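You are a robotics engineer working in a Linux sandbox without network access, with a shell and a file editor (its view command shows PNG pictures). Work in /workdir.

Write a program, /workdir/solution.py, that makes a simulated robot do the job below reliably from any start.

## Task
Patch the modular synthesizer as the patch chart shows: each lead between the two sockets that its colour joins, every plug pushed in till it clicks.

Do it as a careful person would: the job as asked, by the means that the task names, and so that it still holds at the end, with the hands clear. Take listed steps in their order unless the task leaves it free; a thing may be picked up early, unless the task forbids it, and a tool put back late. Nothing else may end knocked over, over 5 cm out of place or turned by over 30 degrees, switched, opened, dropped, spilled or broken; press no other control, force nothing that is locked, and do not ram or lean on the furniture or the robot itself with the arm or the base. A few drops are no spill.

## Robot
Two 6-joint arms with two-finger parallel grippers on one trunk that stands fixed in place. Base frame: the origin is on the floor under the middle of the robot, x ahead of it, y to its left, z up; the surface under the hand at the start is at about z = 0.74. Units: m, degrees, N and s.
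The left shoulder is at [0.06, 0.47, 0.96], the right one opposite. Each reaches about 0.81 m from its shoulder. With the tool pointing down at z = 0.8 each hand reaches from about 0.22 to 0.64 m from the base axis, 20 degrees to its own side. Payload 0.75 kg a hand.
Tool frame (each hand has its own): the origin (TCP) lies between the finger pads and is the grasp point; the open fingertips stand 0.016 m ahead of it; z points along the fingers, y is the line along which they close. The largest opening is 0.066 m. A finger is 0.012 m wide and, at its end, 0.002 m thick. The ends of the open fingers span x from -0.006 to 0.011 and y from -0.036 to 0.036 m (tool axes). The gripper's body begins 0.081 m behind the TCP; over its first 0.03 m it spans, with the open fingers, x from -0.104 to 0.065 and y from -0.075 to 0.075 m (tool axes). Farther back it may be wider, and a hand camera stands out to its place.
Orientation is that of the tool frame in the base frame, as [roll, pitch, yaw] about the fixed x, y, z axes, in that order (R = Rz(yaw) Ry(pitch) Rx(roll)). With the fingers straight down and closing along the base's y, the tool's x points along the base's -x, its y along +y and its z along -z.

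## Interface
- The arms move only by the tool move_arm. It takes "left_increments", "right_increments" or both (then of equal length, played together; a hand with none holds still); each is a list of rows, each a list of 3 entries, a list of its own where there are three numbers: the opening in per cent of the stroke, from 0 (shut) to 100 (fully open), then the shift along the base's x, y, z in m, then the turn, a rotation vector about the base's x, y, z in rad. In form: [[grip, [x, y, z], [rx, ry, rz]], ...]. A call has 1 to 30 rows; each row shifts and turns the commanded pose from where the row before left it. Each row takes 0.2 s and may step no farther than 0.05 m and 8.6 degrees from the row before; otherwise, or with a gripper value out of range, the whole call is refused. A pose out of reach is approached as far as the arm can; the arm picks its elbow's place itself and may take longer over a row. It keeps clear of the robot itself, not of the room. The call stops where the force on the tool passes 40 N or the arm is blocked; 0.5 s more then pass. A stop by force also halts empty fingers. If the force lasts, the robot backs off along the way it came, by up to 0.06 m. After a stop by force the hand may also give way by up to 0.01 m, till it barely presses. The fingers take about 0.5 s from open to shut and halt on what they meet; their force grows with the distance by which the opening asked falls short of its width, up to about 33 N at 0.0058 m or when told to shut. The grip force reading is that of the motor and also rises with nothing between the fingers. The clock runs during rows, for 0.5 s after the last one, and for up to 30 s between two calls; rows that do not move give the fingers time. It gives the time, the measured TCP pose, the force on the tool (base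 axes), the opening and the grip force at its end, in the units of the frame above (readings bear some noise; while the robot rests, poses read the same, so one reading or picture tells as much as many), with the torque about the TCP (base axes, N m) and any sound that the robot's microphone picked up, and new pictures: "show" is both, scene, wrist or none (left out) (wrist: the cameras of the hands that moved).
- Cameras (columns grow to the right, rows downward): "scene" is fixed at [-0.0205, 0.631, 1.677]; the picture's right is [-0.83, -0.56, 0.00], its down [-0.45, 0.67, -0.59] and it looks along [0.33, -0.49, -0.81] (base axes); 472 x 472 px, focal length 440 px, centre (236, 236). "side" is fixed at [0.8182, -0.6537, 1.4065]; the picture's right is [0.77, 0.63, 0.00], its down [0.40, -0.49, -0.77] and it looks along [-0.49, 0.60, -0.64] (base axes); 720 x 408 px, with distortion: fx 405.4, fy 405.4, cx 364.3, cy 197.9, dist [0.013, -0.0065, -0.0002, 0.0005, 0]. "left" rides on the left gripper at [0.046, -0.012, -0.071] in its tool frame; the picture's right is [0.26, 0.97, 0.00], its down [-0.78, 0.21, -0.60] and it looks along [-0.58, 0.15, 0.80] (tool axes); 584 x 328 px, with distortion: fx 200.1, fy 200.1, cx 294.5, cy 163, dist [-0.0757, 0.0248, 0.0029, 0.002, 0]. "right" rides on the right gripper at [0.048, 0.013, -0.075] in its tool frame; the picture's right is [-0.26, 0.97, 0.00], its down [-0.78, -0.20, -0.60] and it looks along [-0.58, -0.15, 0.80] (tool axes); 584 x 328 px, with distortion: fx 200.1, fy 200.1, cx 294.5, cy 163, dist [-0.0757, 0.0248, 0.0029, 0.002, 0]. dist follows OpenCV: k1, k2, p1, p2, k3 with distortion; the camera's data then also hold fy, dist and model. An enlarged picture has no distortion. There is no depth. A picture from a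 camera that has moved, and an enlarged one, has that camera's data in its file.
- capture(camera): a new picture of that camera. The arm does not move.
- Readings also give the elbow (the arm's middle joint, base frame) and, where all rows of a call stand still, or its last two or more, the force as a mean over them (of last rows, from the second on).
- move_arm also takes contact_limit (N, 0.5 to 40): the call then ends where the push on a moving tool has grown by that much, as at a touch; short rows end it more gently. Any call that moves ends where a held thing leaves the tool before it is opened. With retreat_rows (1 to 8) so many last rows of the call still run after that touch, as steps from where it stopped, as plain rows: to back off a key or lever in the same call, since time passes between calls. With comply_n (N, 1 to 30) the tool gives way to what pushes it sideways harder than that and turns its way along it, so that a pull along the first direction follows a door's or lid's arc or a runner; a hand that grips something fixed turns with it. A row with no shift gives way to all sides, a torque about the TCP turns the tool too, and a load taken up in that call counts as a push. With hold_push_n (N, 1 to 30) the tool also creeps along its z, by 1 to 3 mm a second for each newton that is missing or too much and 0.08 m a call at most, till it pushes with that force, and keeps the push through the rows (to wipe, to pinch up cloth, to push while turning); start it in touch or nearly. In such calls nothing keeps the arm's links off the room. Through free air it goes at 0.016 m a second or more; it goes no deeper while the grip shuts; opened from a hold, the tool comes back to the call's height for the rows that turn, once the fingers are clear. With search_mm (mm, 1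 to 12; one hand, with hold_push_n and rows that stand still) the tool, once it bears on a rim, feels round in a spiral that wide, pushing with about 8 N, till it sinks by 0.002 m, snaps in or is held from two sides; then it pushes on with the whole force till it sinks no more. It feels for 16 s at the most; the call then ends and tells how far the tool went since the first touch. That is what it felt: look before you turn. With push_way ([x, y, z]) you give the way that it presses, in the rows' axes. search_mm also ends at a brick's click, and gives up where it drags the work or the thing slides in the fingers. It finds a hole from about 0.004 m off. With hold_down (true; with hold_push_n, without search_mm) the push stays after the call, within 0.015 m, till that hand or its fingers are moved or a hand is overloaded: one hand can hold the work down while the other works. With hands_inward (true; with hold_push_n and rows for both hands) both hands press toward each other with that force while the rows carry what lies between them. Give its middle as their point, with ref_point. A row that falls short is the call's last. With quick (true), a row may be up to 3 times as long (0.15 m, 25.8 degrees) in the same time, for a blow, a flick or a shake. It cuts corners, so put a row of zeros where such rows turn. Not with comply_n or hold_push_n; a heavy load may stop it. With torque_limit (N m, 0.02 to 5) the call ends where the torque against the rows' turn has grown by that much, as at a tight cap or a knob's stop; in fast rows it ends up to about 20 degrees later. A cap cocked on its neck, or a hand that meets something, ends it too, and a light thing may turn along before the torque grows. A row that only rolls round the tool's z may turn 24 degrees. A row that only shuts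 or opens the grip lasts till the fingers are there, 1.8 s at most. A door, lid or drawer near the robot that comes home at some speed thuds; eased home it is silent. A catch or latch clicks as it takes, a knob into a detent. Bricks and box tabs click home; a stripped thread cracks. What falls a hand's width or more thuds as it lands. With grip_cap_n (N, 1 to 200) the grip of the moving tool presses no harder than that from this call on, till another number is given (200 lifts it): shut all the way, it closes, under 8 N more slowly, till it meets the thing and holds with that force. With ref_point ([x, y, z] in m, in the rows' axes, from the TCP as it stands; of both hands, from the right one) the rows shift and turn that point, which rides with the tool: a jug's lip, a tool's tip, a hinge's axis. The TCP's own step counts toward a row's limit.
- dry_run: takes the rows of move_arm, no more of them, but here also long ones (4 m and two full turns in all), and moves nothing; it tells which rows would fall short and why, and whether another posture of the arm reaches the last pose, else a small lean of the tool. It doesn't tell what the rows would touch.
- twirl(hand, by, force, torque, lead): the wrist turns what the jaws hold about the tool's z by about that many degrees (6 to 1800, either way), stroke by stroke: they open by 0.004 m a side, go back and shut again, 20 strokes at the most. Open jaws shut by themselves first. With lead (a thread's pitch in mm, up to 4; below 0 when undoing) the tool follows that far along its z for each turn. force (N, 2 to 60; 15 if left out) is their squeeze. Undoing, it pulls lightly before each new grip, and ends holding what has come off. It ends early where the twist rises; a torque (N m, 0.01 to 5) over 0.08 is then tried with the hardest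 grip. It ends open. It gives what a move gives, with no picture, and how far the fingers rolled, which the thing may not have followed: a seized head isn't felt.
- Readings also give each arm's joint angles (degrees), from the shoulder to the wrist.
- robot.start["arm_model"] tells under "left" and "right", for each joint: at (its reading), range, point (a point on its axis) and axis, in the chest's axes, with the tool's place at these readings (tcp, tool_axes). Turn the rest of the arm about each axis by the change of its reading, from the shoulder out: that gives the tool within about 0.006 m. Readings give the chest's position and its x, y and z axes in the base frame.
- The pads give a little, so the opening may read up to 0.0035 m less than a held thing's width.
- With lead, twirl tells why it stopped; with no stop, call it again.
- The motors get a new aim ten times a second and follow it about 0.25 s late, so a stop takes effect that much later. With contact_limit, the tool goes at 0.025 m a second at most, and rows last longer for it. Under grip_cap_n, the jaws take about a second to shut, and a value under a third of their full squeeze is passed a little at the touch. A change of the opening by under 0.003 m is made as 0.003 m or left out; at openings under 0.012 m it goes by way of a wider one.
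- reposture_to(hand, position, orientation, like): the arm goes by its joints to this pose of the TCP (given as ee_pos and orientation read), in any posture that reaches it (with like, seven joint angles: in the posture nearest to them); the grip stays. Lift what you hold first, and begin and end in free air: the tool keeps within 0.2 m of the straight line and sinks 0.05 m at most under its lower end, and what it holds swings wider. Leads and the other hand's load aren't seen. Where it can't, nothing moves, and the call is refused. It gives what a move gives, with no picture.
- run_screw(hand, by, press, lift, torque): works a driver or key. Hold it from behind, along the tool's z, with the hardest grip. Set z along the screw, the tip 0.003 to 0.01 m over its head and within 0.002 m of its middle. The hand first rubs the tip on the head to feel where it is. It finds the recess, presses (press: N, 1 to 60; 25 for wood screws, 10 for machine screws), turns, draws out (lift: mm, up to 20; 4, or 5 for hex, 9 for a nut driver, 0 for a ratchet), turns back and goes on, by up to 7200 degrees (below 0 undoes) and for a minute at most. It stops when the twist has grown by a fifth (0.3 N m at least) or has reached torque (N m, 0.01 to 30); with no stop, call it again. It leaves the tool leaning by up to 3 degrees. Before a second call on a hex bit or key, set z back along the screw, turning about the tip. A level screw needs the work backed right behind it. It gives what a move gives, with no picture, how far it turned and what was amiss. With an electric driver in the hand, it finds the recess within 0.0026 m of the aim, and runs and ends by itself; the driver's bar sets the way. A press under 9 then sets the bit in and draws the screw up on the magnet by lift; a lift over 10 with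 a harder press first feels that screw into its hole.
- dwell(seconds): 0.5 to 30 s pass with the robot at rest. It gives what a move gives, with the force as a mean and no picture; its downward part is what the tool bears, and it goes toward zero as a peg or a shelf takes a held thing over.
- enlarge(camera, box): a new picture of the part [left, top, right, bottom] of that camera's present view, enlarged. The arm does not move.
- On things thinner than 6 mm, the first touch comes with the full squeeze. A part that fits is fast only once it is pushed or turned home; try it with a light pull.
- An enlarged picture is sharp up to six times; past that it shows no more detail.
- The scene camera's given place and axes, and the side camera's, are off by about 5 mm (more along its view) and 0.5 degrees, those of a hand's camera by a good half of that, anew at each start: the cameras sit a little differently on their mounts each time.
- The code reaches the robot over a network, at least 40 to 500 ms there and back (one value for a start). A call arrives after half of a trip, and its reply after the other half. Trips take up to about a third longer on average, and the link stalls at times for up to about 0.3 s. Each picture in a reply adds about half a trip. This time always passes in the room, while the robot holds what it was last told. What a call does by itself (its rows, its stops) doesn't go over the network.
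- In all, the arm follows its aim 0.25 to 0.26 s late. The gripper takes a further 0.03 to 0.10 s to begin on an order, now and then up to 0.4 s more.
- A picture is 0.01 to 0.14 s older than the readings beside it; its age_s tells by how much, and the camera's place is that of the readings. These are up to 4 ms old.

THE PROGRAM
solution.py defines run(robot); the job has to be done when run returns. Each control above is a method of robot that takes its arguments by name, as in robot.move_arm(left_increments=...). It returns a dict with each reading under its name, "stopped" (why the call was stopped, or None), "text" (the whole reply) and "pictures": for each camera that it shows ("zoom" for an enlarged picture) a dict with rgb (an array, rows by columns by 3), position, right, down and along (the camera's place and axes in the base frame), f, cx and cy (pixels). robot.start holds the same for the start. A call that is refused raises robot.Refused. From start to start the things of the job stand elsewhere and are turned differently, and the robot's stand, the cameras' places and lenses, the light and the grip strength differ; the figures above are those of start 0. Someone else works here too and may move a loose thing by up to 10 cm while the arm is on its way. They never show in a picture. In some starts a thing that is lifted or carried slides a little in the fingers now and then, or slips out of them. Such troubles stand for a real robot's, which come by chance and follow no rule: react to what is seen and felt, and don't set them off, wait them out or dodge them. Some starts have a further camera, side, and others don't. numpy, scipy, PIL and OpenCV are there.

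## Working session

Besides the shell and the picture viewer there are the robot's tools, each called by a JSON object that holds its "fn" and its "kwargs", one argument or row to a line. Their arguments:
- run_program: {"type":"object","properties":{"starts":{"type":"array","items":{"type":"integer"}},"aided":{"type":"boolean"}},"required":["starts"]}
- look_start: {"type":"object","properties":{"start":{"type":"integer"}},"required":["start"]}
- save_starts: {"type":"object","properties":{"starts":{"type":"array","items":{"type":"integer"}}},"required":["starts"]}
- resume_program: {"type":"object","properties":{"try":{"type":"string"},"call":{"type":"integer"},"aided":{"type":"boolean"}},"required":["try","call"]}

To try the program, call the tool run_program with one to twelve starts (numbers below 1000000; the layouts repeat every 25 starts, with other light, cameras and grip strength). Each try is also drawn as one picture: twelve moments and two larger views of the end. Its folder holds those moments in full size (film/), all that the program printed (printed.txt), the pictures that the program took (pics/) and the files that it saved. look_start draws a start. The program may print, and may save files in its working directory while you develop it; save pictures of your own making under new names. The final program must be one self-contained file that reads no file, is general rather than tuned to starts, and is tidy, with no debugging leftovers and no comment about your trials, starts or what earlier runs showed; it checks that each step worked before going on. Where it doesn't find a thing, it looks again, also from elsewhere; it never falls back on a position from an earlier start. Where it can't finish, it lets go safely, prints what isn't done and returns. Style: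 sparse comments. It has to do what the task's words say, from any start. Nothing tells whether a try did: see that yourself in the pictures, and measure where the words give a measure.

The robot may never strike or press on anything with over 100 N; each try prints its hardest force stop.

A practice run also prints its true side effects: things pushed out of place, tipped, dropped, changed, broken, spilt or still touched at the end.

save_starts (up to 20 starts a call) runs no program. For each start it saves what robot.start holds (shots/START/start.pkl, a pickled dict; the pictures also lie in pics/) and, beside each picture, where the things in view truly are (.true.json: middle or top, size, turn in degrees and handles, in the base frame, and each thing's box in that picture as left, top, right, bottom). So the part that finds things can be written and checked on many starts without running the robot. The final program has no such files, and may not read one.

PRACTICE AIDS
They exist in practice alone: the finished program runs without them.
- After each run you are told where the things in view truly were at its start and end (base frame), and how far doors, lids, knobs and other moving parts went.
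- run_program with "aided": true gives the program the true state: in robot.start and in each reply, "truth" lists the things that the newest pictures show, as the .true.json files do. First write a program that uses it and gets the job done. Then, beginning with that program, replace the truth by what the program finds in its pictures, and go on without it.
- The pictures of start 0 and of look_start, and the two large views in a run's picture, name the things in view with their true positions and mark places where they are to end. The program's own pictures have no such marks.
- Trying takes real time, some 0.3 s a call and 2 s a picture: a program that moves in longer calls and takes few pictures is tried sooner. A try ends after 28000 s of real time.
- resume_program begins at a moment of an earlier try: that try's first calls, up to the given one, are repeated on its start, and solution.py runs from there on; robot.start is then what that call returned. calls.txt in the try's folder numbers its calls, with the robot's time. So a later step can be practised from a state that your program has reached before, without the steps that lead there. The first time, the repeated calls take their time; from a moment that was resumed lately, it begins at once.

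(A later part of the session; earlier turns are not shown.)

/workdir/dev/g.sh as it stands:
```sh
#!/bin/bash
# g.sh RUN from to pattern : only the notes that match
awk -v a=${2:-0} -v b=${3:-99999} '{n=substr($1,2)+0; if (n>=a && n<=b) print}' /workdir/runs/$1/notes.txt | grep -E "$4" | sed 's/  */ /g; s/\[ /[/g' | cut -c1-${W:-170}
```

{"fn": "run_program", "kwargs": {
  "starts": [6,7,31,32,56,57,81,82],
  "aided": true
}}

```text
start 6: the program ran to its end; ended at 161 s after 67 calls; force stops 0; side effects: ms blue lead b is still touched; picture: runs/029_start6/film.png
truly, at the start (base frame, m): red synthesizer lead middle [0.3, -0.117, 0.743]; red synthesizer plug middle [0.445, -0.148, 0.747], turned 69.0 degrees; red synthesizer plug middle [0.429, -0.189, 0.747], turned 69.0 degrees; yellow synthesizer lead middle [0.401, 0.402, 0.743]; yellow synthesizer plug middle [0.529, 0.477, 0.747], turned 112.0 degrees; yellow synthesizer plug middle [0.546, 0.436, 0.747], turned 112.0 degrees; blue synthesizer lead middle [0.481, -0.075, 0.743]; blue synthesizer plug middle [0.621, -0.124, 0.747], turned 63.0 degrees; blue synthesizer plug middle [0.601, -0.163, 0.747], turned 63.0 degrees; green synthesizer lead middle [0.406, 0.649, 0.743]; green synthesizer plug middle [0.552, 0.621, 0.747], turned 70.0 degrees; green synthesizer plug middle [0.537, 0.579, 0.747], turned 70.0 degrees; orange synthesizer lead middle [0.3, 0.361, 0.744]; orange synthesizer plug middle [0.449, 0.368, 0.748], turned 86.0 degrees; orange synthesizer plug middle [0.444, 0.324, 0.747], turned 84.0 degrees; modular synthesizer middle [0.482, 0.107, 0.771], turned -84.0 degrees
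truly, at the end (base frame, m): red synthesizer lead middle [0.3, -0.117, 0.743]; red synthesizer plug middle [0.445, -0.148, 0.747], turned 69.0 degrees; red synthesizer plug middle [0.429, -0.189, 0.747], turned 69.0 degrees; yellow synthesizer lead middle [0.401, 0.402, 0.743]; yellow synthesizer plug middle [0.529, 0.477, 0.747], turned 112.0 degrees; yellow synthesizer plug middle [0.546, 0.436, 0.747], turned 112.0 degrees; blue synthesizer lead middle [0.438, -0.063, 0.826]; blue synthesizer plug middle [0.553, -0.092, 0.747], turned 54.0 degrees; blue synthesizer plug middle [0.454, -0.055, 1.049], turned -163.0 degrees; green synthesizer lead middle [0.406, 0.649, 0.743]; green synthesizer plug middle [0.552, 0.621, 0.747], turned 70.0 degrees; green synthesizer plug middle [0.537, 0.579, 0.747], turned 70.0 degrees; orange synthesizer lead middle [0.3, 0.361, 0.744]; orange synthesizer plug middle [0.449, 0.368, 0.748], turned 86.0 degrees; orange synthesizer plug middle [0.444, 0.324, 0.747], turned 84.0 degrees; modular amplifier knob middle [0.558, -0.018, 0.807], turned to 0.0 degrees (shut -135.0, open 135.0)
truly, parts that move: modular keys knob turns from -135 (shut) to 135 (open) degrees: -0 at the start, -0 to -0 on the way, -0 at the end; modular oscillator knob turns from -135 (shut) to 135 (open) degrees: -0 at the start, -0 to -0 on the way, -0 at the end; modular envelope knob turns from -135 (shut) to 135 (open) degrees: -0 at the start, -0 to -0 on the way, -0 at the end; modular amplifier knob turns from -135 (shut) to 135 (open) degrees: -0 at the start, -0 to -0 on the way, 0 at the end

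start 7: the program ran to its end; ended at 157 s after 80 calls; force stops 0; side effects: ms red lead b is still touched; picture: runs/029_start7/film.png
truly, at the start (base frame, m): red synthesizer lead middle [0.56, -0.203, 0.743]; red synthesizer plug middle [0.7, -0.25, 0.747], turned 63.0 degrees; red synthesizer plug middle [0.68, -0.29, 0.747], turned 63.0 degrees; yellow synthesizer lead middle [0.54, 0.215, 0.745]; yellow synthesizer plug middle [0.657, 0.302, 0.747], turned 114.0 degrees; yellow synthesizer plug middle [0.675, 0.261, 0.747], turned 114.0 degrees; blue synthesizer lead middle [0.319, -0.336, 0.742]; blue synthesizer plug middle [0.455, -0.395, 0.747], turned 59.0 degrees; blue synthesizer plug middle [0.432, -0.432, 0.747], turned 59.0 degrees; green synthesizer lead middle [0.372, 0.435, 0.743]; green synthesizer plug middle [0.521, 0.438, 0.747], turned 83.0 degrees; green synthesizer plug middle [0.515, 0.394, 0.747], turned 83.0 degrees; orange synthesizer lead middle [0.345, 0.312, 0.743]; orange synthesizer plug middle [0.474, 0.239, 0.747], turned 52.0 degrees; orange synthesizer plug middle [0.447, 0.204, 0.747], turned 52.0 degrees; modular synthesizer middle [0.498, -0.048, 0.771], turned -105.0 degrees
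truly, at the end (base frame, m): red synthesizer lead middle [0.593, -0.214, 0.869]; red synthesizer plug middle [0.632, -0.149, 0.751], turned -47.0 degrees; red synthesizer plug middle [0.623, -0.218, 1.114], turned 177.0 degrees; yellow synthesizer lead middle [0.54, 0.215, 0.745]; yellow synthesizer plug middle [0.657, 0.302, 0.747], turned 114.0 degrees; yellow synthesizer plug middle [0.675, 0.261, 0.747], turned 114.0 degrees; blue synthesizer lead middle [0.319, -0.336, 0.742]; blue synthesizer plug middle [0.455, -0.395, 0.747], turned 59.0 degrees; blue synthesizer plug middle [0.432, -0.432, 0.747], turned 59.0 degrees; green synthesizer lead middle [0.372, 0.435, 0.743]; green synthesizer plug middle [0.521, 0.438, 0.747], turned 83.0 degrees; green synthesizer plug middle [0.515, 0.394, 0.747], turned 83.0 degrees; orange synthesizer lead middle [0.345, 0.312, 0.743]; orange synthesizer plug middle [0.474, 0.239, 0.747], turned 52.0 degrees; orange synthesizer plug middle [0.447, 0.204, 0.747], turned 52.0 degrees; modular amplifier knob middle [0.546, -0.187, 0.807], turned to 0.0 degrees (shut -135.0, open 135.0)
truly, parts that move: modular amplifier knob turns from -135 (shut) to 135 (open) degrees: -0 at the start, -0 to -0 on the way, 0 at the end; modular oscillator knob turns from -135 (shut) to 135 (open) degrees: -0 at the start, -0 to -0 on the way, -0 at the end; modular envelope knob turns from -135 (shut) to 135 (open) degrees: -0 at the start, -0 to -0 on the way, -0 at the end; modular keys knob turns from -135 (shut) to 135 (open) degrees: -0 at the start, -0 to -0 on the way, -0 at the end

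start 31: the program ran to its end; ended at 156 s after 64 calls; force stops 0; side effects: ms blue lead b is still touched; picture: runs/029_start31/film.png
truly, at the start (base frame, m): red synthesizer lead middle [0.3, -0.117, 0.743]; red synthesizer plug middle [0.445, -0.148, 0.747], turned 69.0 degrees; red synthesizer plug middle [0.429, -0.189, 0.747], turned 69.0 degrees; yellow synthesizer lead middle [0.401, 0.402, 0.743]; yellow synthesizer plug middle [0.529, 0.477, 0.747], turned 112.0 degrees; yellow synthesizer plug middle [0.546, 0.436, 0.747], turned 112.0 degrees; blue synthesizer lead middle [0.481, -0.075, 0.743]; blue synthesizer plug middle [0.621, -0.124, 0.747], turned 63.0 degrees; blue synthesizer plug middle [0.601, -0.163, 0.747], turned 63.0 degrees; green synthesizer lead middle [0.406, 0.649, 0.743]; green synthesizer plug middle [0.552, 0.621, 0.747], turned 70.0 degrees; green synthesizer plug middle [0.537, 0.579, 0.747], turned 70.0 degrees; orange synthesizer lead middle [0.3, 0.361, 0.744]; orange synthesizer plug middle [0.449, 0.368, 0.748], turned 86.0 degrees; orange synthesizer plug middle [0.444, 0.324, 0.747], turned 84.0 degrees; modular synthesizer middle [0.482, 0.107, 0.771], turned -84.0 degrees
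truly, at the end (base frame, m): red synthesizer lead middle [0.3, -0.117, 0.743]; red synthesizer plug middle [0.445, -0.148, 0.747], turned 69.0 degrees; red synthesizer plug middle [0.429, -0.189, 0.747], turned 69.0 degrees; yellow synthesizer lead middle [0.401, 0.402, 0.743]; yellow synthesizer plug middle [0.529, 0.477, 0.747], turned 112.0 degrees; yellow synthesizer plug middle [0.546, 0.436, 0.747], turned 112.0 degrees; blue synthesizer lead middle [0.436, -0.06, 0.826]; blue synthesizer plug middle [0.557, -0.09, 0.747], turned 57.0 degrees; blue synthesizer plug middle [0.452, -0.054, 1.05], turned 73.0 degrees; green synthesizer lead middle [0.406, 0.649, 0.743]; green synthesizer plug middle [0.552, 0.621, 0.747], turned 70.0 degrees; green synthesizer plug middle [0.537, 0.579, 0.747], turned 70.0 degrees; orange synthesizer lead middle [0.3, 0.361, 0.744]; orange synthesizer plug middle [0.449, 0.368, 0.748], turned 86.0 degrees; orange synthesizer plug middle [0.444, 0.324, 0.747], turned 84.0 degrees; modular amplifier knob middle [0.558, -0.018, 0.807], turned to 0.0 degrees (shut -135.0, open 135.0)
truly, parts that move: modular keys knob turns from -135 (shut) to 135 (open) degrees: -0 at the start, -0 to -0 on the way, -0 at the end; modular oscillator knob turns from -135 (shut) to 135 (open) degrees: -0 at the start, -0 to -0 on the way, -0 at the end; modular envelope knob turns from -135 (shut) to 135 (open) degrees: -0 at the start, -0 to -0 on the way, -0 at the end; modular amplifier knob turns from -135 (shut) to 135 (open) degrees: -0 at the start, -0 to -0 on the way, 0 at the end

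start 32: the program ran to its end; ended at 154 s after 77 calls; force stops 0; side effects: ms red lead b is still touched; picture: runs/029_start32/film.png
truly, at the start (base frame, m): red synthesizer lead middle [0.56, -0.203, 0.743]; red synthesizer plug middle [0.7, -0.25, 0.747], turned 63.0 degrees; red synthesizer plug middle [0.68, -0.29, 0.747], turned 63.0 degrees; yellow synthesizer lead middle [0.54, 0.215, 0.745]; yellow synthesizer plug middle [0.657, 0.302, 0.747], turned 114.0 degrees; yellow synthesizer plug middle [0.675, 0.261, 0.747], turned 114.0 degrees; blue synthesizer lead middle [0.319, -0.336, 0.742]; blue synthesizer plug middle [0.455, -0.395, 0.747], turned 59.0 degrees; blue synthesizer plug middle [0.432, -0.432, 0.747], turned 59.0 degrees; green synthesizer lead middle [0.372, 0.435, 0.743]; green synthesizer plug middle [0.521, 0.438, 0.747], turned 83.0 degrees; green synthesizer plug middle [0.515, 0.394, 0.747], turned 83.0 degrees; orange synthesizer lead middle [0.345, 0.312, 0.743]; orange synthesizer plug middle [0.474, 0.239, 0.747], turned 52.0 degrees; orange synthesizer plug middle [0.447, 0.204, 0.747], turned 52.0 degrees; modular amplifier knob middle [0.525, -0.192, 0.807], turned to -0.0 degrees (shut -135.0, open 135.0)
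truly, at the end (base frame, m): red synthesizer lead middle [0.591, -0.213, 0.871]; red synthesizer plug middle [0.637, -0.147, 0.751], turned -61.0 degrees; red synthesizer plug middle [0.609, -0.22, 1.117], turned 177.0 degrees; yellow synthesizer lead middle [0.54, 0.215, 0.745]; yellow synthesizer plug middle [0.657, 0.302, 0.747], turned 114.0 degrees; yellow synthesizer plug middle [0.675, 0.261, 0.747], turned 114.0 degrees; blue synthesizer lead middle [0.319, -0.336, 0.742]; blue synthesizer plug middle [0.455, -0.395, 0.747], turned 59.0 degrees; blue synthesizer plug middle [0.432, -0.432, 0.747], turned 59.0 degrees; green synthesizer lead middle [0.372, 0.435, 0.743]; green synthesizer plug middle [0.521, 0.438, 0.747], turned 83.0 degrees; green synthesizer plug middle [0.515, 0.394, 0.747], turned 83.0 degrees; orange synthesizer lead middle [0.345, 0.312, 0.743]; orange synthesizer plug middle [0.474, 0.239, 0.747], turned 52.0 degrees; orange synthesizer plug middle [0.447, 0.204, 0.747], turned 52.0 degrees; modular amplifier knob middle [0.552, -0.185, 0.807], turned to 0.0 degrees (shut -135.0, open 135.0)
truly, parts that move: modular amplifier knob turns from -135 (shut) to 135 (open) degrees: -0 at the start, -0 to -0 on the way, 0 at the end; modular oscillator knob turns from -135 (shut) to 135 (open) degrees: -0 at the start, -0 to -0 on the way, -0 at the end; modular envelope knob turns from -135 (shut) to 135 (open) degrees: -0 at the start, -0 to -0 on the way, -0 at the end; modular keys knob turns from -135 (shut) to 135 (open) degrees: -0 at the start, -0 to -0 on the way, -0 at the end; modular filter knob turns from -135 (shut) to 135 (open) degrees: -0 at the start, -0 to -0 on the way, -0 at the end

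start 56: the program ran to its end; ended at 168 s after 65 calls; force stops 0; side effects: ms blue lead b is still touched; picture: runs/029_start56/film.png
truly, at the start (base frame, m): red synthesizer lead middle [0.3, -0.117, 0.743]; red synthesizer plug middle [0.445, -0.148, 0.747], turned 69.0 degrees; red synthesizer plug middle [0.429, -0.189, 0.747], turned 69.0 degrees; yellow synthesizer lead middle [0.401, 0.402, 0.743]; yellow synthesizer plug middle [0.529, 0.477, 0.747], turned 112.0 degrees; yellow synthesizer plug middle [0.546, 0.436, 0.747], turned 112.0 degrees; blue synthesizer lead middle [0.481, -0.075, 0.743]; blue synthesizer plug middle [0.621, -0.124, 0.747], turned 63.0 degrees; blue synthesizer plug middle [0.601, -0.163, 0.747], turned 63.0 degrees; green synthesizer lead middle [0.406, 0.649, 0.743]; green synthesizer plug middle [0.552, 0.621, 0.747], turned 70.0 degrees; green synthesizer plug middle [0.537, 0.579, 0.747], turned 70.0 degrees; orange synthesizer lead middle [0.3, 0.361, 0.744]; orange synthesizer plug middle [0.449, 0.368, 0.748], turned 86.0 degrees; orange synthesizer plug middle [0.444, 0.324, 0.747], turned 84.0 degrees; modular synthesizer middle [0.482, 0.107, 0.771], turned -84.0 degrees
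truly, at the end (base frame, m): red synthesizer lead middle [0.3, -0.117, 0.743]; red synthesizer plug middle [0.445, -0.148, 0.747], turned 69.0 degrees; red synthesizer plug middle [0.429, -0.189, 0.747], turned 69.0 degrees; yellow synthesizer lead middle [0.401, 0.402, 0.743]; yellow synthesizer plug middle [0.529, 0.477, 0.747], turned 112.0 degrees; yellow synthesizer plug middle [0.546, 0.436, 0.747], turned 112.0 degrees; blue synthesizer lead middle [0.43, -0.063, 0.84]; blue synthesizer plug middle [0.526, -0.098, 0.747], turned 47.0 degrees; blue synthesizer plug middle [0.448, -0.058, 1.073], turned 71.0 degrees; green synthesizer lead middle [0.406, 0.649, 0.743]; green synthesizer plug middle [0.552, 0.621, 0.747], turned 70.0 degrees; green synthesizer plug middle [0.537, 0.579, 0.747], turned 70.0 degrees; orange synthesizer lead middle [0.3, 0.361, 0.744]; orange synthesizer plug middle [0.449, 0.368, 0.748], turned 86.0 degrees; orange synthesizer plug middle [0.444, 0.324, 0.747], turned 84.0 degrees; modular amplifier knob middle [0.558, -0.018, 0.807], turned to 0.0 degrees (shut -135.0, open 135.0)
truly, parts that move: modular keys knob turns from -135 (shut) to 135 (open) degrees: -0 at the start, -0 to -0 on the way, -0 at the end; modular oscillator knob turns from -135 (shut) to 135 (open) degrees: -0 at the start, -0 to -0 on the way, -0 at the end; modular envelope knob turns from -135 (shut) to 135 (open) degrees: -0 at the start, -0 to -0 on the way, -0 at the end; modular amplifier knob turns from -135 (shut) to 135 (open) degrees: -0 at the start, -0 to -0 on the way, 0 at the end

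start 57: the program ran to its end; ended at 150 s after 76 calls; force stops 0; side effects: ms red lead b is still touched; picture: runs/029_start57/film.png
truly, at the start (base frame, m): red synthesizer lead middle [0.559, -0.203, 0.743]; red synthesizer plug middle [0.7, -0.25, 0.747], turned 63.0 degrees; red synthesizer plug middle [0.68, -0.29, 0.747], turned 63.0 degrees; yellow synthesizer lead middle [0.54, 0.215, 0.745]; yellow synthesizer plug middle [0.658, 0.302, 0.747], turned 114.0 degrees; yellow synthesizer plug middle [0.676, 0.261, 0.747], turned 114.0 degrees; blue synthesizer lead middle [0.318, -0.336, 0.742]; blue synthesizer plug middle [0.455, -0.395, 0.747], turned 59.0 degrees; blue synthesizer plug middle [0.432, -0.432, 0.747], turned 59.0 degrees; green synthesizer lead middle [0.373, 0.435, 0.743]; green synthesizer plug middle [0.521, 0.438, 0.747], turned 83.0 degrees; green synthesizer plug middle [0.515, 0.394, 0.747], turned 83.0 degrees; orange synthesizer lead middle [0.345, 0.312, 0.743]; orange synthesizer plug middle [0.474, 0.239, 0.747], turned 52.0 degrees; orange synthesizer plug middle [0.447, 0.204, 0.747], turned 52.0 degrees; modular amplifier knob middle [0.525, -0.192, 0.807], turned to -0.0 degrees (shut -135.0, open 135.0)
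truly, at the end (base frame, m): red synthesizer lead middle [0.581, -0.216, 0.868]; red synthesizer plug middle [0.625, -0.149, 0.751], turned -61.0 degrees; red synthesizer plug middle [0.607, -0.223, 1.113], turned 174.0 degrees; yellow synthesizer lead middle [0.54, 0.215, 0.745]; yellow synthesizer plug middle [0.658, 0.302, 0.747], turned 114.0 degrees; yellow synthesizer plug middle [0.676, 0.261, 0.747], turned 114.0 degrees; blue synthesizer lead middle [0.318, -0.336, 0.742]; blue synthesizer plug middle [0.455, -0.395, 0.747], turned 59.0 degrees; blue synthesizer plug middle [0.432, -0.432, 0.747], turned 59.0 degrees; green synthesizer lead middle [0.373, 0.435, 0.743]; green synthesizer plug middle [0.521, 0.438, 0.747], turned 83.0 degrees; green synthesizer plug middle [0.515, 0.394, 0.747], turned 83.0 degrees; orange synthesizer lead middle [0.345, 0.312, 0.743]; orange synthesizer plug middle [0.474, 0.239, 0.747], turned 52.0 degrees; orange synthesizer plug middle [0.447, 0.204, 0.747], turned 52.0 degrees; modular amplifier knob middle [0.537, -0.189, 0.807], turned to 0.0 degrees (shut -135.0, open 135.0)
truly, parts that move: modular amplifier knob turns from -135 (shut) to 135 (open) degrees: -0 at the start, -0 to -0 on the way, 0 at the end; modular oscillator knob turns from -135 (shut) to 135 (open) degrees: -0 at the start, -0 to -0 on the way, -0 at the end; modular envelope knob turns from -135 (shut) to 135 (open) degrees: -0 at the start, -0 to -0 on the way, -0 at the end; modular keys knob turns from -135 (shut) to 135 (open) degrees: -0 at the start, -0 to -0 on the way, -0 at the end

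start 81: the program ran to its end; ended at 141 s after 66 calls; force stops 0; side effects: ms blue lead b is still touched; picture: runs/029_start81/film.png
truly, at the start (base frame, m): red synthesizer lead middle [0.3, -0.117, 0.743]; red synthesizer plug middle [0.445, -0.148, 0.747], turned 69.0 degrees; red synthesizer plug middle [0.429, -0.189, 0.747], turned 69.0 degrees; yellow synthesizer lead middle [0.401, 0.402, 0.743]; yellow synthesizer plug middle [0.529, 0.477, 0.747], turned 112.0 degrees; yellow synthesizer plug middle [0.546, 0.436, 0.747], turned 112.0 degrees; blue synthesizer lead middle [0.481, -0.075, 0.743]; blue synthesizer plug middle [0.621, -0.124, 0.747], turned 63.0 degrees; blue synthesizer plug middle [0.601, -0.163, 0.747], turned 63.0 degrees; green synthesizer lead middle [0.406, 0.649, 0.743]; green synthesizer plug middle [0.552, 0.621, 0.747], turned 70.0 degrees; green synthesizer plug middle [0.537, 0.579, 0.747], turned 70.0 degrees; orange synthesizer lead middle [0.3, 0.361, 0.744]; orange synthesizer plug middle [0.449, 0.368, 0.748], turned 86.0 degrees; orange synthesizer plug middle [0.444, 0.324, 0.747], turned 84.0 degrees; modular keys knob middle [0.532, 0.244, 0.807], turned to -0.0 degrees (shut -135.0, open 135.0)
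truly, at the end (base frame, m): red synthesizer lead middle [0.3, -0.117, 0.743]; red synthesizer plug middle [0.445, -0.148, 0.747], turned 69.0 degrees; red synthesizer plug middle [0.429, -0.189, 0.747], turned 69.0 degrees; yellow synthesizer lead middle [0.401, 0.402, 0.743]; yellow synthesizer plug middle [0.529, 0.477, 0.747], turned 112.0 degrees; yellow synthesizer plug middle [0.546, 0.436, 0.747], turned 112.0 degrees; blue synthesizer lead middle [0.43, -0.063, 0.839]; blue synthesizer plug middle [0.528, -0.098, 0.747], turned 45.0 degrees; blue synthesizer plug middle [0.45, -0.056, 1.071], turned 76.0 degrees; green synthesizer lead middle [0.406, 0.649, 0.743]; green synthesizer plug middle [0.552, 0.621, 0.747], turned 70.0 degrees; green synthesizer plug middle [0.537, 0.579, 0.747], turned 70.0 degrees; orange synthesizer lead middle [0.3, 0.361, 0.744]; orange synthesizer plug middle [0.449, 0.368, 0.748], turned 86.0 degrees; orange synthesizer plug middle [0.444, 0.324, 0.747], turned 84.0 degrees; modular amplifier knob middle [0.558, -0.018, 0.807], turned to 0.0 degrees (shut -135.0, open 135.0)
truly, parts that move: modular keys knob turns from -135 (shut) to 135 (open) degrees: -0 at the start, -0 to -0 on the way, -0 at the end; modular oscillator knob turns from -135 (shut) to 135 (open) degrees: -0 at the start, -0 to -0 on the way, -0 at the end; modular envelope knob turns from -135 (shut) to 135 (open) degrees: -0 at the start, -0 to -0 on the way, -0 at the end; modular amplifier knob turns from -135 (shut) to 135 (open) degrees: -0 at the start, -0 to -0 on the way, 0 at the end

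start 82: the program ran to its end; ended at 157 s after 76 calls; force stops 0; side effects: ms red lead b is still touched; picture: runs/029_start82/film.png
truly, at the start (base frame, m): red synthesizer lead middle [0.559, -0.203, 0.743]; red synthesizer plug middle [0.7, -0.25, 0.747], turned 63.0 degrees; red synthesizer plug middle [0.68, -0.29, 0.747], turned 63.0 degrees; yellow synthesizer lead middle [0.54, 0.215, 0.745]; yellow synthesizer plug middle [0.658, 0.302, 0.747], turned 114.0 degrees; yellow synthesizer plug middle [0.676, 0.261, 0.747], turned 114.0 degrees; blue synthesizer lead middle [0.318, -0.336, 0.742]; blue synthesizer plug middle [0.455, -0.395, 0.747], turned 59.0 degrees; blue synthesizer plug middle [0.432, -0.432, 0.747], turned 59.0 degrees; green synthesizer lead middle [0.373, 0.435, 0.743]; green synthesizer plug middle [0.521, 0.438, 0.747], turned 83.0 degrees; green synthesizer plug middle [0.515, 0.394, 0.747], turned 83.0 degrees; orange synthesizer lead middle [0.345, 0.312, 0.743]; orange synthesizer plug middle [0.474, 0.239, 0.747], turned 52.0 degrees; orange synthesizer plug middle [0.447, 0.204, 0.747], turned 52.0 degrees; modular synthesizer middle [0.498, -0.049, 0.771], turned -105.0 degrees
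truly, at the end (base frame, m): red synthesizer lead middle [0.577, -0.218, 0.867]; red synthesizer plug middle [0.62, -0.149, 0.751], turned -48.0 degrees; red synthesizer plug middle [0.607, -0.223, 1.11], turned 174.0 degrees; yellow synthesizer lead middle [0.54, 0.215, 0.745]; yellow synthesizer plug middle [0.658, 0.302, 0.747], turned 114.0 degrees; yellow synthesizer plug middle [0.676, 0.261, 0.747], turned 114.0 degrees; blue synthesizer lead middle [0.318, -0.336, 0.742]; blue synthesizer plug middle [0.455, -0.395, 0.747], turned 59.0 degrees; blue synthesizer plug middle [0.432, -0.432, 0.747], turned 59.0 degrees; green synthesizer lead middle [0.373, 0.435, 0.743]; green synthesizer plug middle [0.521, 0.438, 0.747], turned 83.0 degrees; green synthesizer plug middle [0.515, 0.394, 0.747], turned 83.0 degrees; orange synthesizer lead middle [0.345, 0.312, 0.743]; orange synthesizer plug middle [0.474, 0.239, 0.747], turned 52.0 degrees; orange synthesizer plug middle [0.447, 0.204, 0.747], turned 52.0 degrees; modular amplifier knob middle [0.531, -0.191, 0.807], turned to 0.0 degrees (shut -135.0, open 135.0)
truly, parts that move: modular amplifier knob turns from -135 (shut) to 135 (open) degrees: -0 at the start, -0 to -0 on the way, 0 at the end; modular keys knob turns from -135 (shut) to 135 (open) degrees: -0 at the start, -0 to -0 on the way, -0 at the end; modular oscillator knob turns from -135 (shut) to 135 (open) degrees: -0 at the start, -0 to -0 on the way, -0 at the end; modular envelope knob turns from -135 (shut) to 135 (open) degrees: -0 at the start, -0 to -0 on the way, -0 at the end
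```

```bash
cd /workdir/dev; for r in 029_start6 029_start81 029_start7 029_start82; do echo == $r; W=130 ./g.sh $r 0 9999 "PULL|TROUBLE|END" | tail -22; done
```

```text
== 029_start6
[43 132s] PULL [437.81 -83.04 951.03] [3.9 1.9 -14.8] 6.50 [24.14 54.45 74.91 94.74 85.67 -124.34]
[44 133s] PULL [437.8 -82.93 951.72] [0.1 -0.2 -15.9] 6.50 [24.15 54.32 74.9 94.65 85.59 -123.59]
[45 135s] PULL [437.78 -83.03 956.89] [2.7 0.7 -16.5] 6.50 [24.14 53.63 74.93 94.47 85.46 -123.12]
[46 136s] PULL [437.57 -83.04 962.26] [1.4 0.9 -16. ] 6.50 [24.15 52.97 75. 94.45 85.43 -122.43]
[47 137s] PULL [437.95 -82.85 967.43] [-0.6 0. -14.8] 6.50 [24.15 52.43 74.86 94.4 85.38 -121.64]
[48 138s] PULL [439.11 -82.27 975.96] [0. -0.7 -10.5] 6.50 [24.15 51.71 74.28 94.26 85.39 -120.95]
[49 140s] PULL [439.78 -82.08 984.3 ] [-0.3 0.2 -14.2] 6.50 [24.14 50.91 73.97 94.21 85.36 -119.45]
[50 141s] PULL [440.27 -81.88 987.58] [-0.1 -1. -15.3] 6.50 [24.14 50.52 73.85 94.1 85.16 -118.62]
[51 142s] PULL [440.35 -81.88 991.04] [-0.4 -0.4 -16.2] 6.50 [24.13 50.12 73.62 93.76 85.08 -117.86]
[52 143s] PULL [440.45 -81.77 991.44] [2. 1.1 -17.8] 6.50 [24.14 49.99 73.66 93.67 84.9 -117.36]
[53 145s] PULL [440.84 -81.57 992.12] [2.2 0.9 -19.6] 6.50 [24.14 49.94 73.49 93.53 84.81 -116.63]
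[54 146s] PULL [441.82 -81.08 995.59] [4.1 2. -19.7] 6.50 [24.15 49.74 73.06 93.46 84.77 -115.91]
[55 147s] PULL [443.01 -80.49 996.56] [2.8 0.9 -22.1] 6.50 [24.16 49.77 72.56 93.16 84.6 -114.93]
[56 148s] PULL [443.99 -80.4 999.53] [6.3 3.7 -22.2] 6.50 [24.12 49.62 72.19 93.11 84.61 -114.2 ]
[57 150s] PULL [444.68 -79.8 1000.51] [5.6 2.7 -23.6] 6.50 [24.15 49.61 71.85 92.94 84.49 -113.45]
[58 151s] PULL [446.26 -79.01 1004.06] [7.6 3.8 -23.9] 6.50 [24.16 49.56 71.18 92.88 84.46 -112.62]
[59 152s] PULL [447.64 -78.43 1007.21] [10.6 4. -22.9] 6.50 [24.15 49.53 70.46 92.66 84.47 -111.76]
[60 154s] PULL [449.42 -77.93 1009.58] [7.7 3.1 -25.4] 6.50 [24.13 49.45 69.97 92.56 84.23 -110.9 ]
[61 155s] PULL [451.39 -76.75 1014.51] [7.9 2.5 -24.6] 6.50 [24.15 49.4 68.89 92.3 84.2 -109.77]
[62 156s] PULL [453.17 -75.97 1017.95] [9.3 4.2 -23.8] 6.50 [24.15 49.48 67.98 92.13 84.26 -108.92]
[63 157s] PULL [454.16 -75.66 1020.52] [10.4 4.1 -25. ] 6.50 [24.14 49.27 67.73 92.08 84.03 -108.07]
[66 159s] TROUBLE the lead is caught under the synthesizer {'blue synt0': [553, -92, 747], 'modular a': [558, -18, 807], 'blue syn
== 029_start81
[42 118s] PULL [425.97 -71.32 951.65] [2.6 8.6 -12.6] 6.70 [69.02 54.94 74.68 -95.61 86.47 125.09]
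[43 119s] PULL [425.47 -70.88 958.73] [1. 5. -14.9] 6.70 [69.09 54. 74.64 -95.25 86.27 123.34]
[44 120s] PULL [425.47 -70.91 962.43] [-0.7 1.1 -13.5] 6.70 [69.1 53.52 74.65 -95.14 86.18 122.65]
[45 121s] PULL [425.55 -70.71 975.5 ] [-0.4 0. -13.3] 6.70 [69.09 51.96 74.63 -95.06 85.96 121.08]
[46 122s] PULL [425.73 -70. 985.97] [-0.8 0.2 -13.3] 6.70 [69.1 50.89 74.28 -94.92 85.86 119.56]
[47 123s] PULL [425.8 -69.11 998.13] [0.5 0.4 -12.8] 6.70 [69.13 49.7 73.78 -94.77 85.76 117.87]
[48 124s] PULL [426.29 -68.41 1006.88] [-0.9 -0.3 -14. ] 6.70 [69.12 48.92 73.14 -94.43 85.64 116.11]
[49 125s] PULL [426.28 -68.5 1016.44] [-0.6 1.5 -16. ] 6.70 [69.12 47.85 72.8 -94.06 85.42 114.57]
[50 126s] PULL [426.47 -68.33 1018.92] [0.2 2.1 -17.5] 6.70 [69.11 47.67 72.51 -93.86 85.42 113.86]
[51 128s] PULL [426.67 -67.28 1022.9 ] [0.2 0.7 -17.4] 6.70 [69.13 47.36 72.09 -93.71 85.25 112.83]
[52 129s] PULL [427.27 -65.74 1026.16] [1. 3.1 -16.9] 6.70 [69.13 47.31 71.39 -93.55 85.16 112.17]
[53 130s] PULL [427.27 -65.26 1027.95] [-0.6 0. -18.4] 6.70 [69.15 47.17 71.13 -93.35 85.09 111.46]
[54 131s] PULL [427.18 -64.77 1028.24] [0.4 2.4 -20.6] 6.70 [69.18 47.12 71.06 -93.25 84.97 110.83]
[55 132s] PULL [427.78 -63.42 1029.9 ] [1. 4.3 -21.2] 6.70 [69.18 47.2 70.31 -92.84 84.9 109.84]
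[56 133s] PULL [428.27 -62.56 1032.38] [0.6 4.3 -21.9] 6.70 [69.16 47.13 69.84 -92.71 84.83 108.9 ]
[57 134s] PULL [428.39 -61.49 1032.96] [1.7 4.1 -23.5] 6.70 [69.19 47.12 69.48 -92.39 84.63 108.13]
[58 135s] PULL [428.88 -60.06 1036.81] [1.7 7.5 -22.4] 6.70 [69.2 47.05 68.59 -92. 84.6 107.07]
[59 136s] PULL [429.38 -59.18 1038.5 ] [1.6 6.7 -25.5] 6.70 [69.18 47.03 68.28 -92.04 84.49 106.54]
[60 137s] PULL [429.69 -58.12 1039.97] [0.3 4.5 -26.8] 6.70 [69.19 47.05 67.74 -91.71 84.4 105.51]
[61 138s] PULL [430.28 -56.38 1044.63] [1.1 9. -26.1] 6.70 [69.19 46.95 66.97 -91.7 84.31 104.74]
[62 138s] PULL [430.66 -55.44 1047.38] [0.7 4.6 -28.3] 6.70 [69.2 47.01 66.13 -91.32 84.42 103.65]
[65 140s] TROUBLE the lead is caught under the synthesizer {'blue synt0': [528, -98, 747], 'modular a': [558, -18, 807], 'blue syn
== 029_start7
[56 135s] PULL [586.8 -246.49 993.33] [15.9 1.1 -25.8] 6.60 [2.78 55.66 65.05 97.33 85.52 -112.52]
[57 136s] PULL [589.29 -246.42 998.05] [15.1 -0.3 -25.6] 6.60 [2.78 55.64 64.07 97.25 85.42 -111.33]
[58 137s] PULL [591.19 -246.56 1003.07] [17.8 1.7 -24.4] 6.60 [2.75 55.51 63.29 97.25 85.4 -110.55]
[59 138s] PULL [594.43 -246.23 1010.49] [18.1 1. -21.9] 6.60 [2.78 55.55 61.81 97.31 85.42 -109.28]
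[60 139s] PULL [596.62 -246.16 1015.6 ] [17.4 1.7 -22.6] 6.60 [2.78 55.45 60.97 97.34 85.26 -108.38]
[61 140s] PULL [600.04 -246.02 1023.92] [17.9 1.3 -20.7] 6.60 [2.78 55.41 59.38 97.32 85.16 -107.22]
[62 141s] PULL [602.31 -246.05 1029.53] [14.4 1.5 -20.5] 6.60 [2.76 55.38 58.26 97.19 85.05 -105.96]
[63 142s] PULL [604.29 -245.67 1035.44] [13.7 0.5 -20. ] 6.60 [2.79 55.28 57.17 97.02 84.89 -104.95]
[64 143s] PULL [606.17 -245.68 1040.35] [12.9 0.6 -19.4] 6.60 [2.77 55.26 56.13 96.82 84.78 -103.86]
[65 144s] PULL [608.15 -245.4 1045.55] [13.3 0. -20.9] 6.60 [2.79 55.28 55.01 96.66 84.65 -102.84]
[66 145s] PULL [609.53 -245. 1050.95] [10.3 0.6 -19.2] 6.60 [2.82 55.15 54.03 96.39 84.49 -101.99]
[67 146s] PULL [611.02 -244.81 1055.65] [10.4 0.9 -19. ] 6.60 [2.82 55.12 53.03 96.13 84.35 -100.89]
[68 147s] PULL [612.49 -244.51 1061.24] [8.2 0.9 -20.1] 6.60 [2.84 55.14 51.8 95.88 84.32 -99.75]
[69 148s] PULL [613.67 -244.84 1066.94] [11. 1.3 -17.5] 6.60 [2.8 55.07 50.89 95.89 84.31 -98.91]
[70 149s] PULL [614.48 -244.29 1069.73] [3.3 0.2 -20.9] 6.60 [2.83 55.01 50.04 95.2 84.1 -97.9 ]
[71 150s] PULL [614.72 -242.62 1071.82] [-1.1 -0.5 -23.2] 6.60 [2.99 54.95 49.25 94.42 83.87 -96.66]
[72 151s] PULL [615.06 -242.82 1073.32] [0.9 -0.7 -23.8] 6.60 [2.96 55.01 48.75 94.22 83.95 -96.09]
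[73 152s] PULL [616.07 -242.42 1077.1 ] [-1.2 0.1 -24.9] 6.60 [2.99 55.04 47.84 93.97 83.86 -95.08]
[74 153s] PULL [616.89 -242.42 1081.09] [-0.6 -0.5 -25.5] 6.60 [2.99 54.95 47.18 93.81 83.72 -94.2 ]
[75 154s] PULL [617.51 -242.11 1084.58] [0.3 -0.6 -25.6] 6.60 [3.01 54.93 46.46 93.63 83.65 -93.24]
[76 155s] PULL [618.32 -242.22 1088.27] [1.1 -0.2 -25.7] 6.60 [3. 54.96 45.64 93.47 83.63 -92.44]
[79 157s] TROUBLE the lead is caught under the synthesizer {'red synth0': [632, -149, 751], 'modular a': [546, -187, 807], 'red sy
== 029_start82
[52 134s] PULL [569.45 -247.45 1004.03] [10.5 1.4 -21.6] 6.90 [2.78 51.58 70.7 97.51 85.78 -116.31]
[53 135s] PULL [571.36 -247.58 1008.15] [9.8 0.9 -22.3] 6.90 [2.75 51.58 69.87 97.46 85.85 -115.29]
[54 136s] PULL [573.86 -247.33 1014.07] [11.3 0.8 -20.8] 6.90 [2.78 51.49 68.9 97.58 85.82 -114.42]
[55 137s] PULL [576.06 -247.17 1019.08] [13.3 0.7 -21.7] 6.90 [2.78 51.48 67.9 97.55 85.84 -113.24]
[56 138s] PULL [578.66 -247.21 1024.1 ] [11.6 0.9 -20.7] 6.90 [2.77 51.42 66.95 97.55 85.68 -112.37]
[57 139s] PULL [580.58 -247.14 1028.51] [14.1 1.3 -21.5] 6.90 [2.77 51.37 66.14 97.54 85.61 -111.33]
[58 140s] PULL [582.68 -247.05 1032.73] [13.6 1.1 -20.1] 6.90 [2.76 51.36 65.19 97.38 85.48 -110.55]
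[59 141s] PULL [584.39 -246.77 1037.54] [12.8 1. -20.2] 6.90 [2.78 51.25 64.36 97.27 85.36 -109.6 ]
[60 142s] PULL [586.59 -246.59 1042.65] [13.1 0.4 -19.9] 6.90 [2.78 51.23 63.31 97.16 85.24 -108.63]
[61 143s] PULL [588.59 -246.81 1046.85] [14.5 1.4 -20. ] 6.90 [2.75 51.25 62.34 96.97 85.15 -107.52]
[62 144s] PULL [590.29 -246.29 1050.66] [6.8 0.6 -21.9] 6.90 [2.78 51.18 61.36 96.47 84.87 -106.41]
[63 145s] PULL [591.03 -246.18 1054.06] [10.4 1. -21.7] 6.90 [2.78 51.03 60.83 96.25 84.76 -105.67]
[64 146s] PULL [592.93 -246.01 1059.17] [8.6 1.1 -22.4] 6.90 [2.79 51.04 59.8 96.22 84.69 -104.59]
[65 148s] PULL [594.42 -245.83 1064.67] [10.3 -0.4 -21.3] 6.90 [2.8 51.03 58.71 96.08 84.69 -103.58]
[66 149s] PULL [595.91 -245.83 1069.57] [5.8 0.2 -22.4] 6.90 [2.78 51.05 57.6 95.82 84.68 -102.33]
[67 150s] PULL [596.37 -245.4 1070.97] [4.3 0.6 -23.7] 6.90 [2.82 50.9 57.29 95.4 84.41 -101.64]
[68 151s] PULL [597.29 -245.39 1073.97] [7. -0.4 -23.7] 6.90 [2.8 50.96 56.49 95.14 84.43 -100.74]
[69 152s] PULL [598.42 -244.78 1076.96] [3.4 0.8 -24.6] 6.90 [2.86 50.97 55.65 94.76 84.26 -99.82]
[70 153s] PULL [599.06 -244.36 1079.96] [1.4 0.1 -25.4] 6.90 [2.89 50.9 55.03 94.49 84.14 -98.89]
[71 154s] PULL [600.37 -243.97 1084.15] [1.4 0.5 -27. ] 6.90 [2.92 50.94 54.05 94.27 84.04 -97.91]
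[72 155s] PULL [601.03 -243.86 1086.15] [2.5 0.6 -26.7] 6.90 [2.93 50.88 53.68 94.14 83.89 -97.16]
[75 156s] TROUBLE the lead is caught under the synthesizer {'red synth0': [620, -149, 751], 'modular a': [531, -191, 807], 'red sy
```

View /workdir/runs/029_start7/film.png

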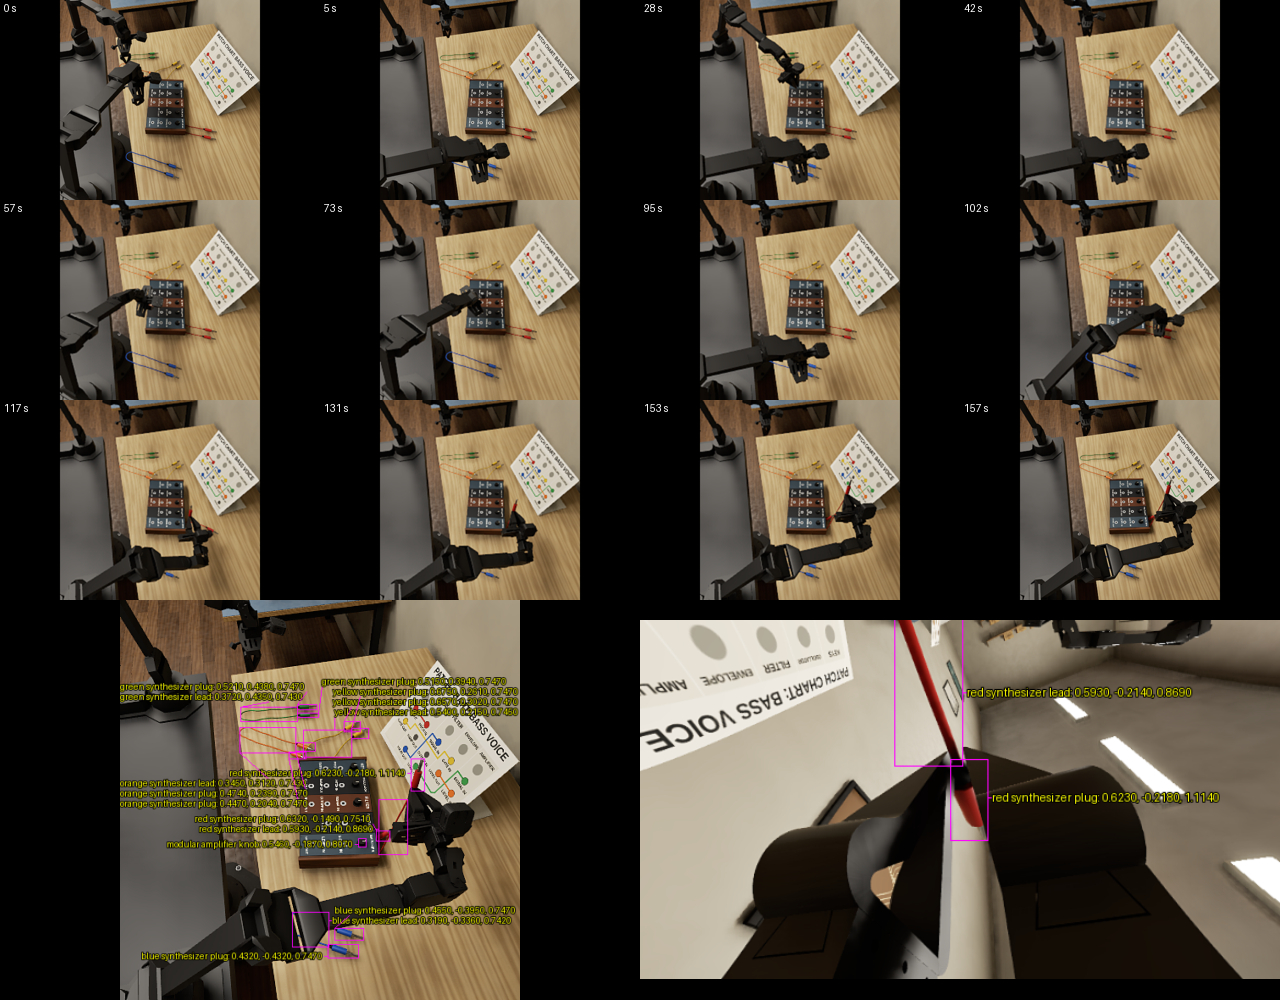

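```bash
cd /workdir/dev; ls ../runs/029_start7/*.jpg ../runs/029_start6/*.jpg ../runs/029_start82/*.jpg; W=130 ./g.sh 029_start7 0 56 "PULL|feet|BEGIN|chart"
```

```text
../runs/029_start6/snap_067_side.jpg
../runs/029_start7/snap_080_side.jpg
../runs/029_start82/snap_076_side.jpg
[24 84s] chart contrast -0.37824103
[25 88s] chart [0.78 0.03 0.74] {'red': [(0, 0), (1, 0)], 'orange': [(3, 1), (4, 1)], 'yellow': [(0, 1), (3, 0)], 'green': [(2, 2)
[26 91s] chart contrast -0.409237
[27 95s] chart [0.77 0.04 0.74] {'red': [(0, 0), (1, 0)], 'orange': [(3, 1), (4, 1)], 'yellow': [(0, 1), (3, 0)], 'green': [(2, 2)
[28 95s] BEGIN {'red synth0': [700, -250, 747], 'red synth1': [680, -290, 747], 'modular a': [525, -192, 807]} [499.36 -50.45 800.
[29 97s] feet [9.21]
[37 117s] PULL [564.64 -247.33 929.84] [1.7 0.3 -1.3] 6.60 [2.85 60.62 71.24 99.05 88.46 -129.91]
[38 118s] PULL [564.26 -247.43 929.33] [7.6 0. -7.4] 6.60 [2.85 60.58 71.5 99.19 88.43 -129.3 ]
[39 119s] PULL [563.7 -247.52 936.66] [9.3 1.3 -11.4] 6.60 [2.84 59.52 71.91 99.14 88.31 -128.14]
[40 120s] PULL [564.16 -247.92 948.42] [9.8 1.7 -11.5] 6.60 [2.78 58.07 72.02 99.01 88.14 -126.77]
[41 121s] PULL [564.39 -247.99 953.95] [10.8 0.6 -13.7] 6.60 [2.76 57.2 72.16 98.74 87.74 -125.47]
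[42 122s] PULL [564.07 -247.73 955.17] [14.3 0.8 -17.9] 6.60 [2.77 56.84 72.19 98.26 87.44 -124.09]
[43 123s] PULL [564.23 -247.52 959.39] [1.4 0.1 -16.9] 6.60 [2.8 56.23 72.3 98.19 87.18 -123.11]
[44 124s] PULL [564.81 -247.72 959.6 ] [4.2 0.5 -18.8] 6.60 [2.77 56.18 72.24 98.13 87.03 -122.43]
[45 125s] PULL [565.3 -247.72 959.9 ] [4.6 1.1 -21. ] 6.60 [2.77 56.19 72.1 98.07 86.96 -121.64]
[46 126s] PULL [566.45 -247.5 961.02] [4.6 0.7 -21.7] 6.60 [2.77 56.15 71.6 97.68 86.78 -120.77]
[47 127s] PULL [566.73 -247.51 962.03] [8. 0.1 -22.3] 6.60 [2.77 56.07 71.52 97.66 86.74 -120.3 ]
[48 128s] PULL [568.66 -247.54 965.15] [9.5 0.6 -23.8] 6.60 [2.75 56.04 70.91 97.69 86.73 -119.38]
[49 129s] PULL [570.73 -247.49 967.16] [15.1 0.3 -25.8] 6.60 [2.77 56.02 70.58 97.97 86.51 -119. ]
[50 130s] PULL [573.05 -247.44 970.89] [13.6 1. -23.1] 6.60 [2.77 55.95 69.94 98.08 86.4 -118.13]
[51 130s] PULL [575.38 -247.27 974.01] [15.6 0.5 -24.5] 6.60 [2.78 55.84 69.38 98.12 86.12 -117.27]
[52 132s] PULL [577.49 -247.29 977.24] [12.7 0.4 -25.9] 6.60 [2.76 55.85 68.53 97.86 86.06 -116.26]
[53 132s] PULL [579.5 -247.32 980.96] [14.3 0.6 -26.1] 6.60 [2.74 55.79 67.82 97.83 86. -115.41]
[54 134s] PULL [582.2 -246.96 985.68] [15.6 1.8 -26.2] 6.60 [2.77 55.75 66.85 97.79 85.88 -114.3 ]
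[55 134s] PULL [584.11 -246.98 989.5 ] [16. 0.3 -25.3] 6.60 [2.75 55.65 66.12 97.64 85.76 -113.45]
[56 135s] PULL [586.8 -246.49 993.33] [15.9 1.1 -25.8] 6.60 [2.78 55.66 65.05 97.33 85.52 -112.52]
```

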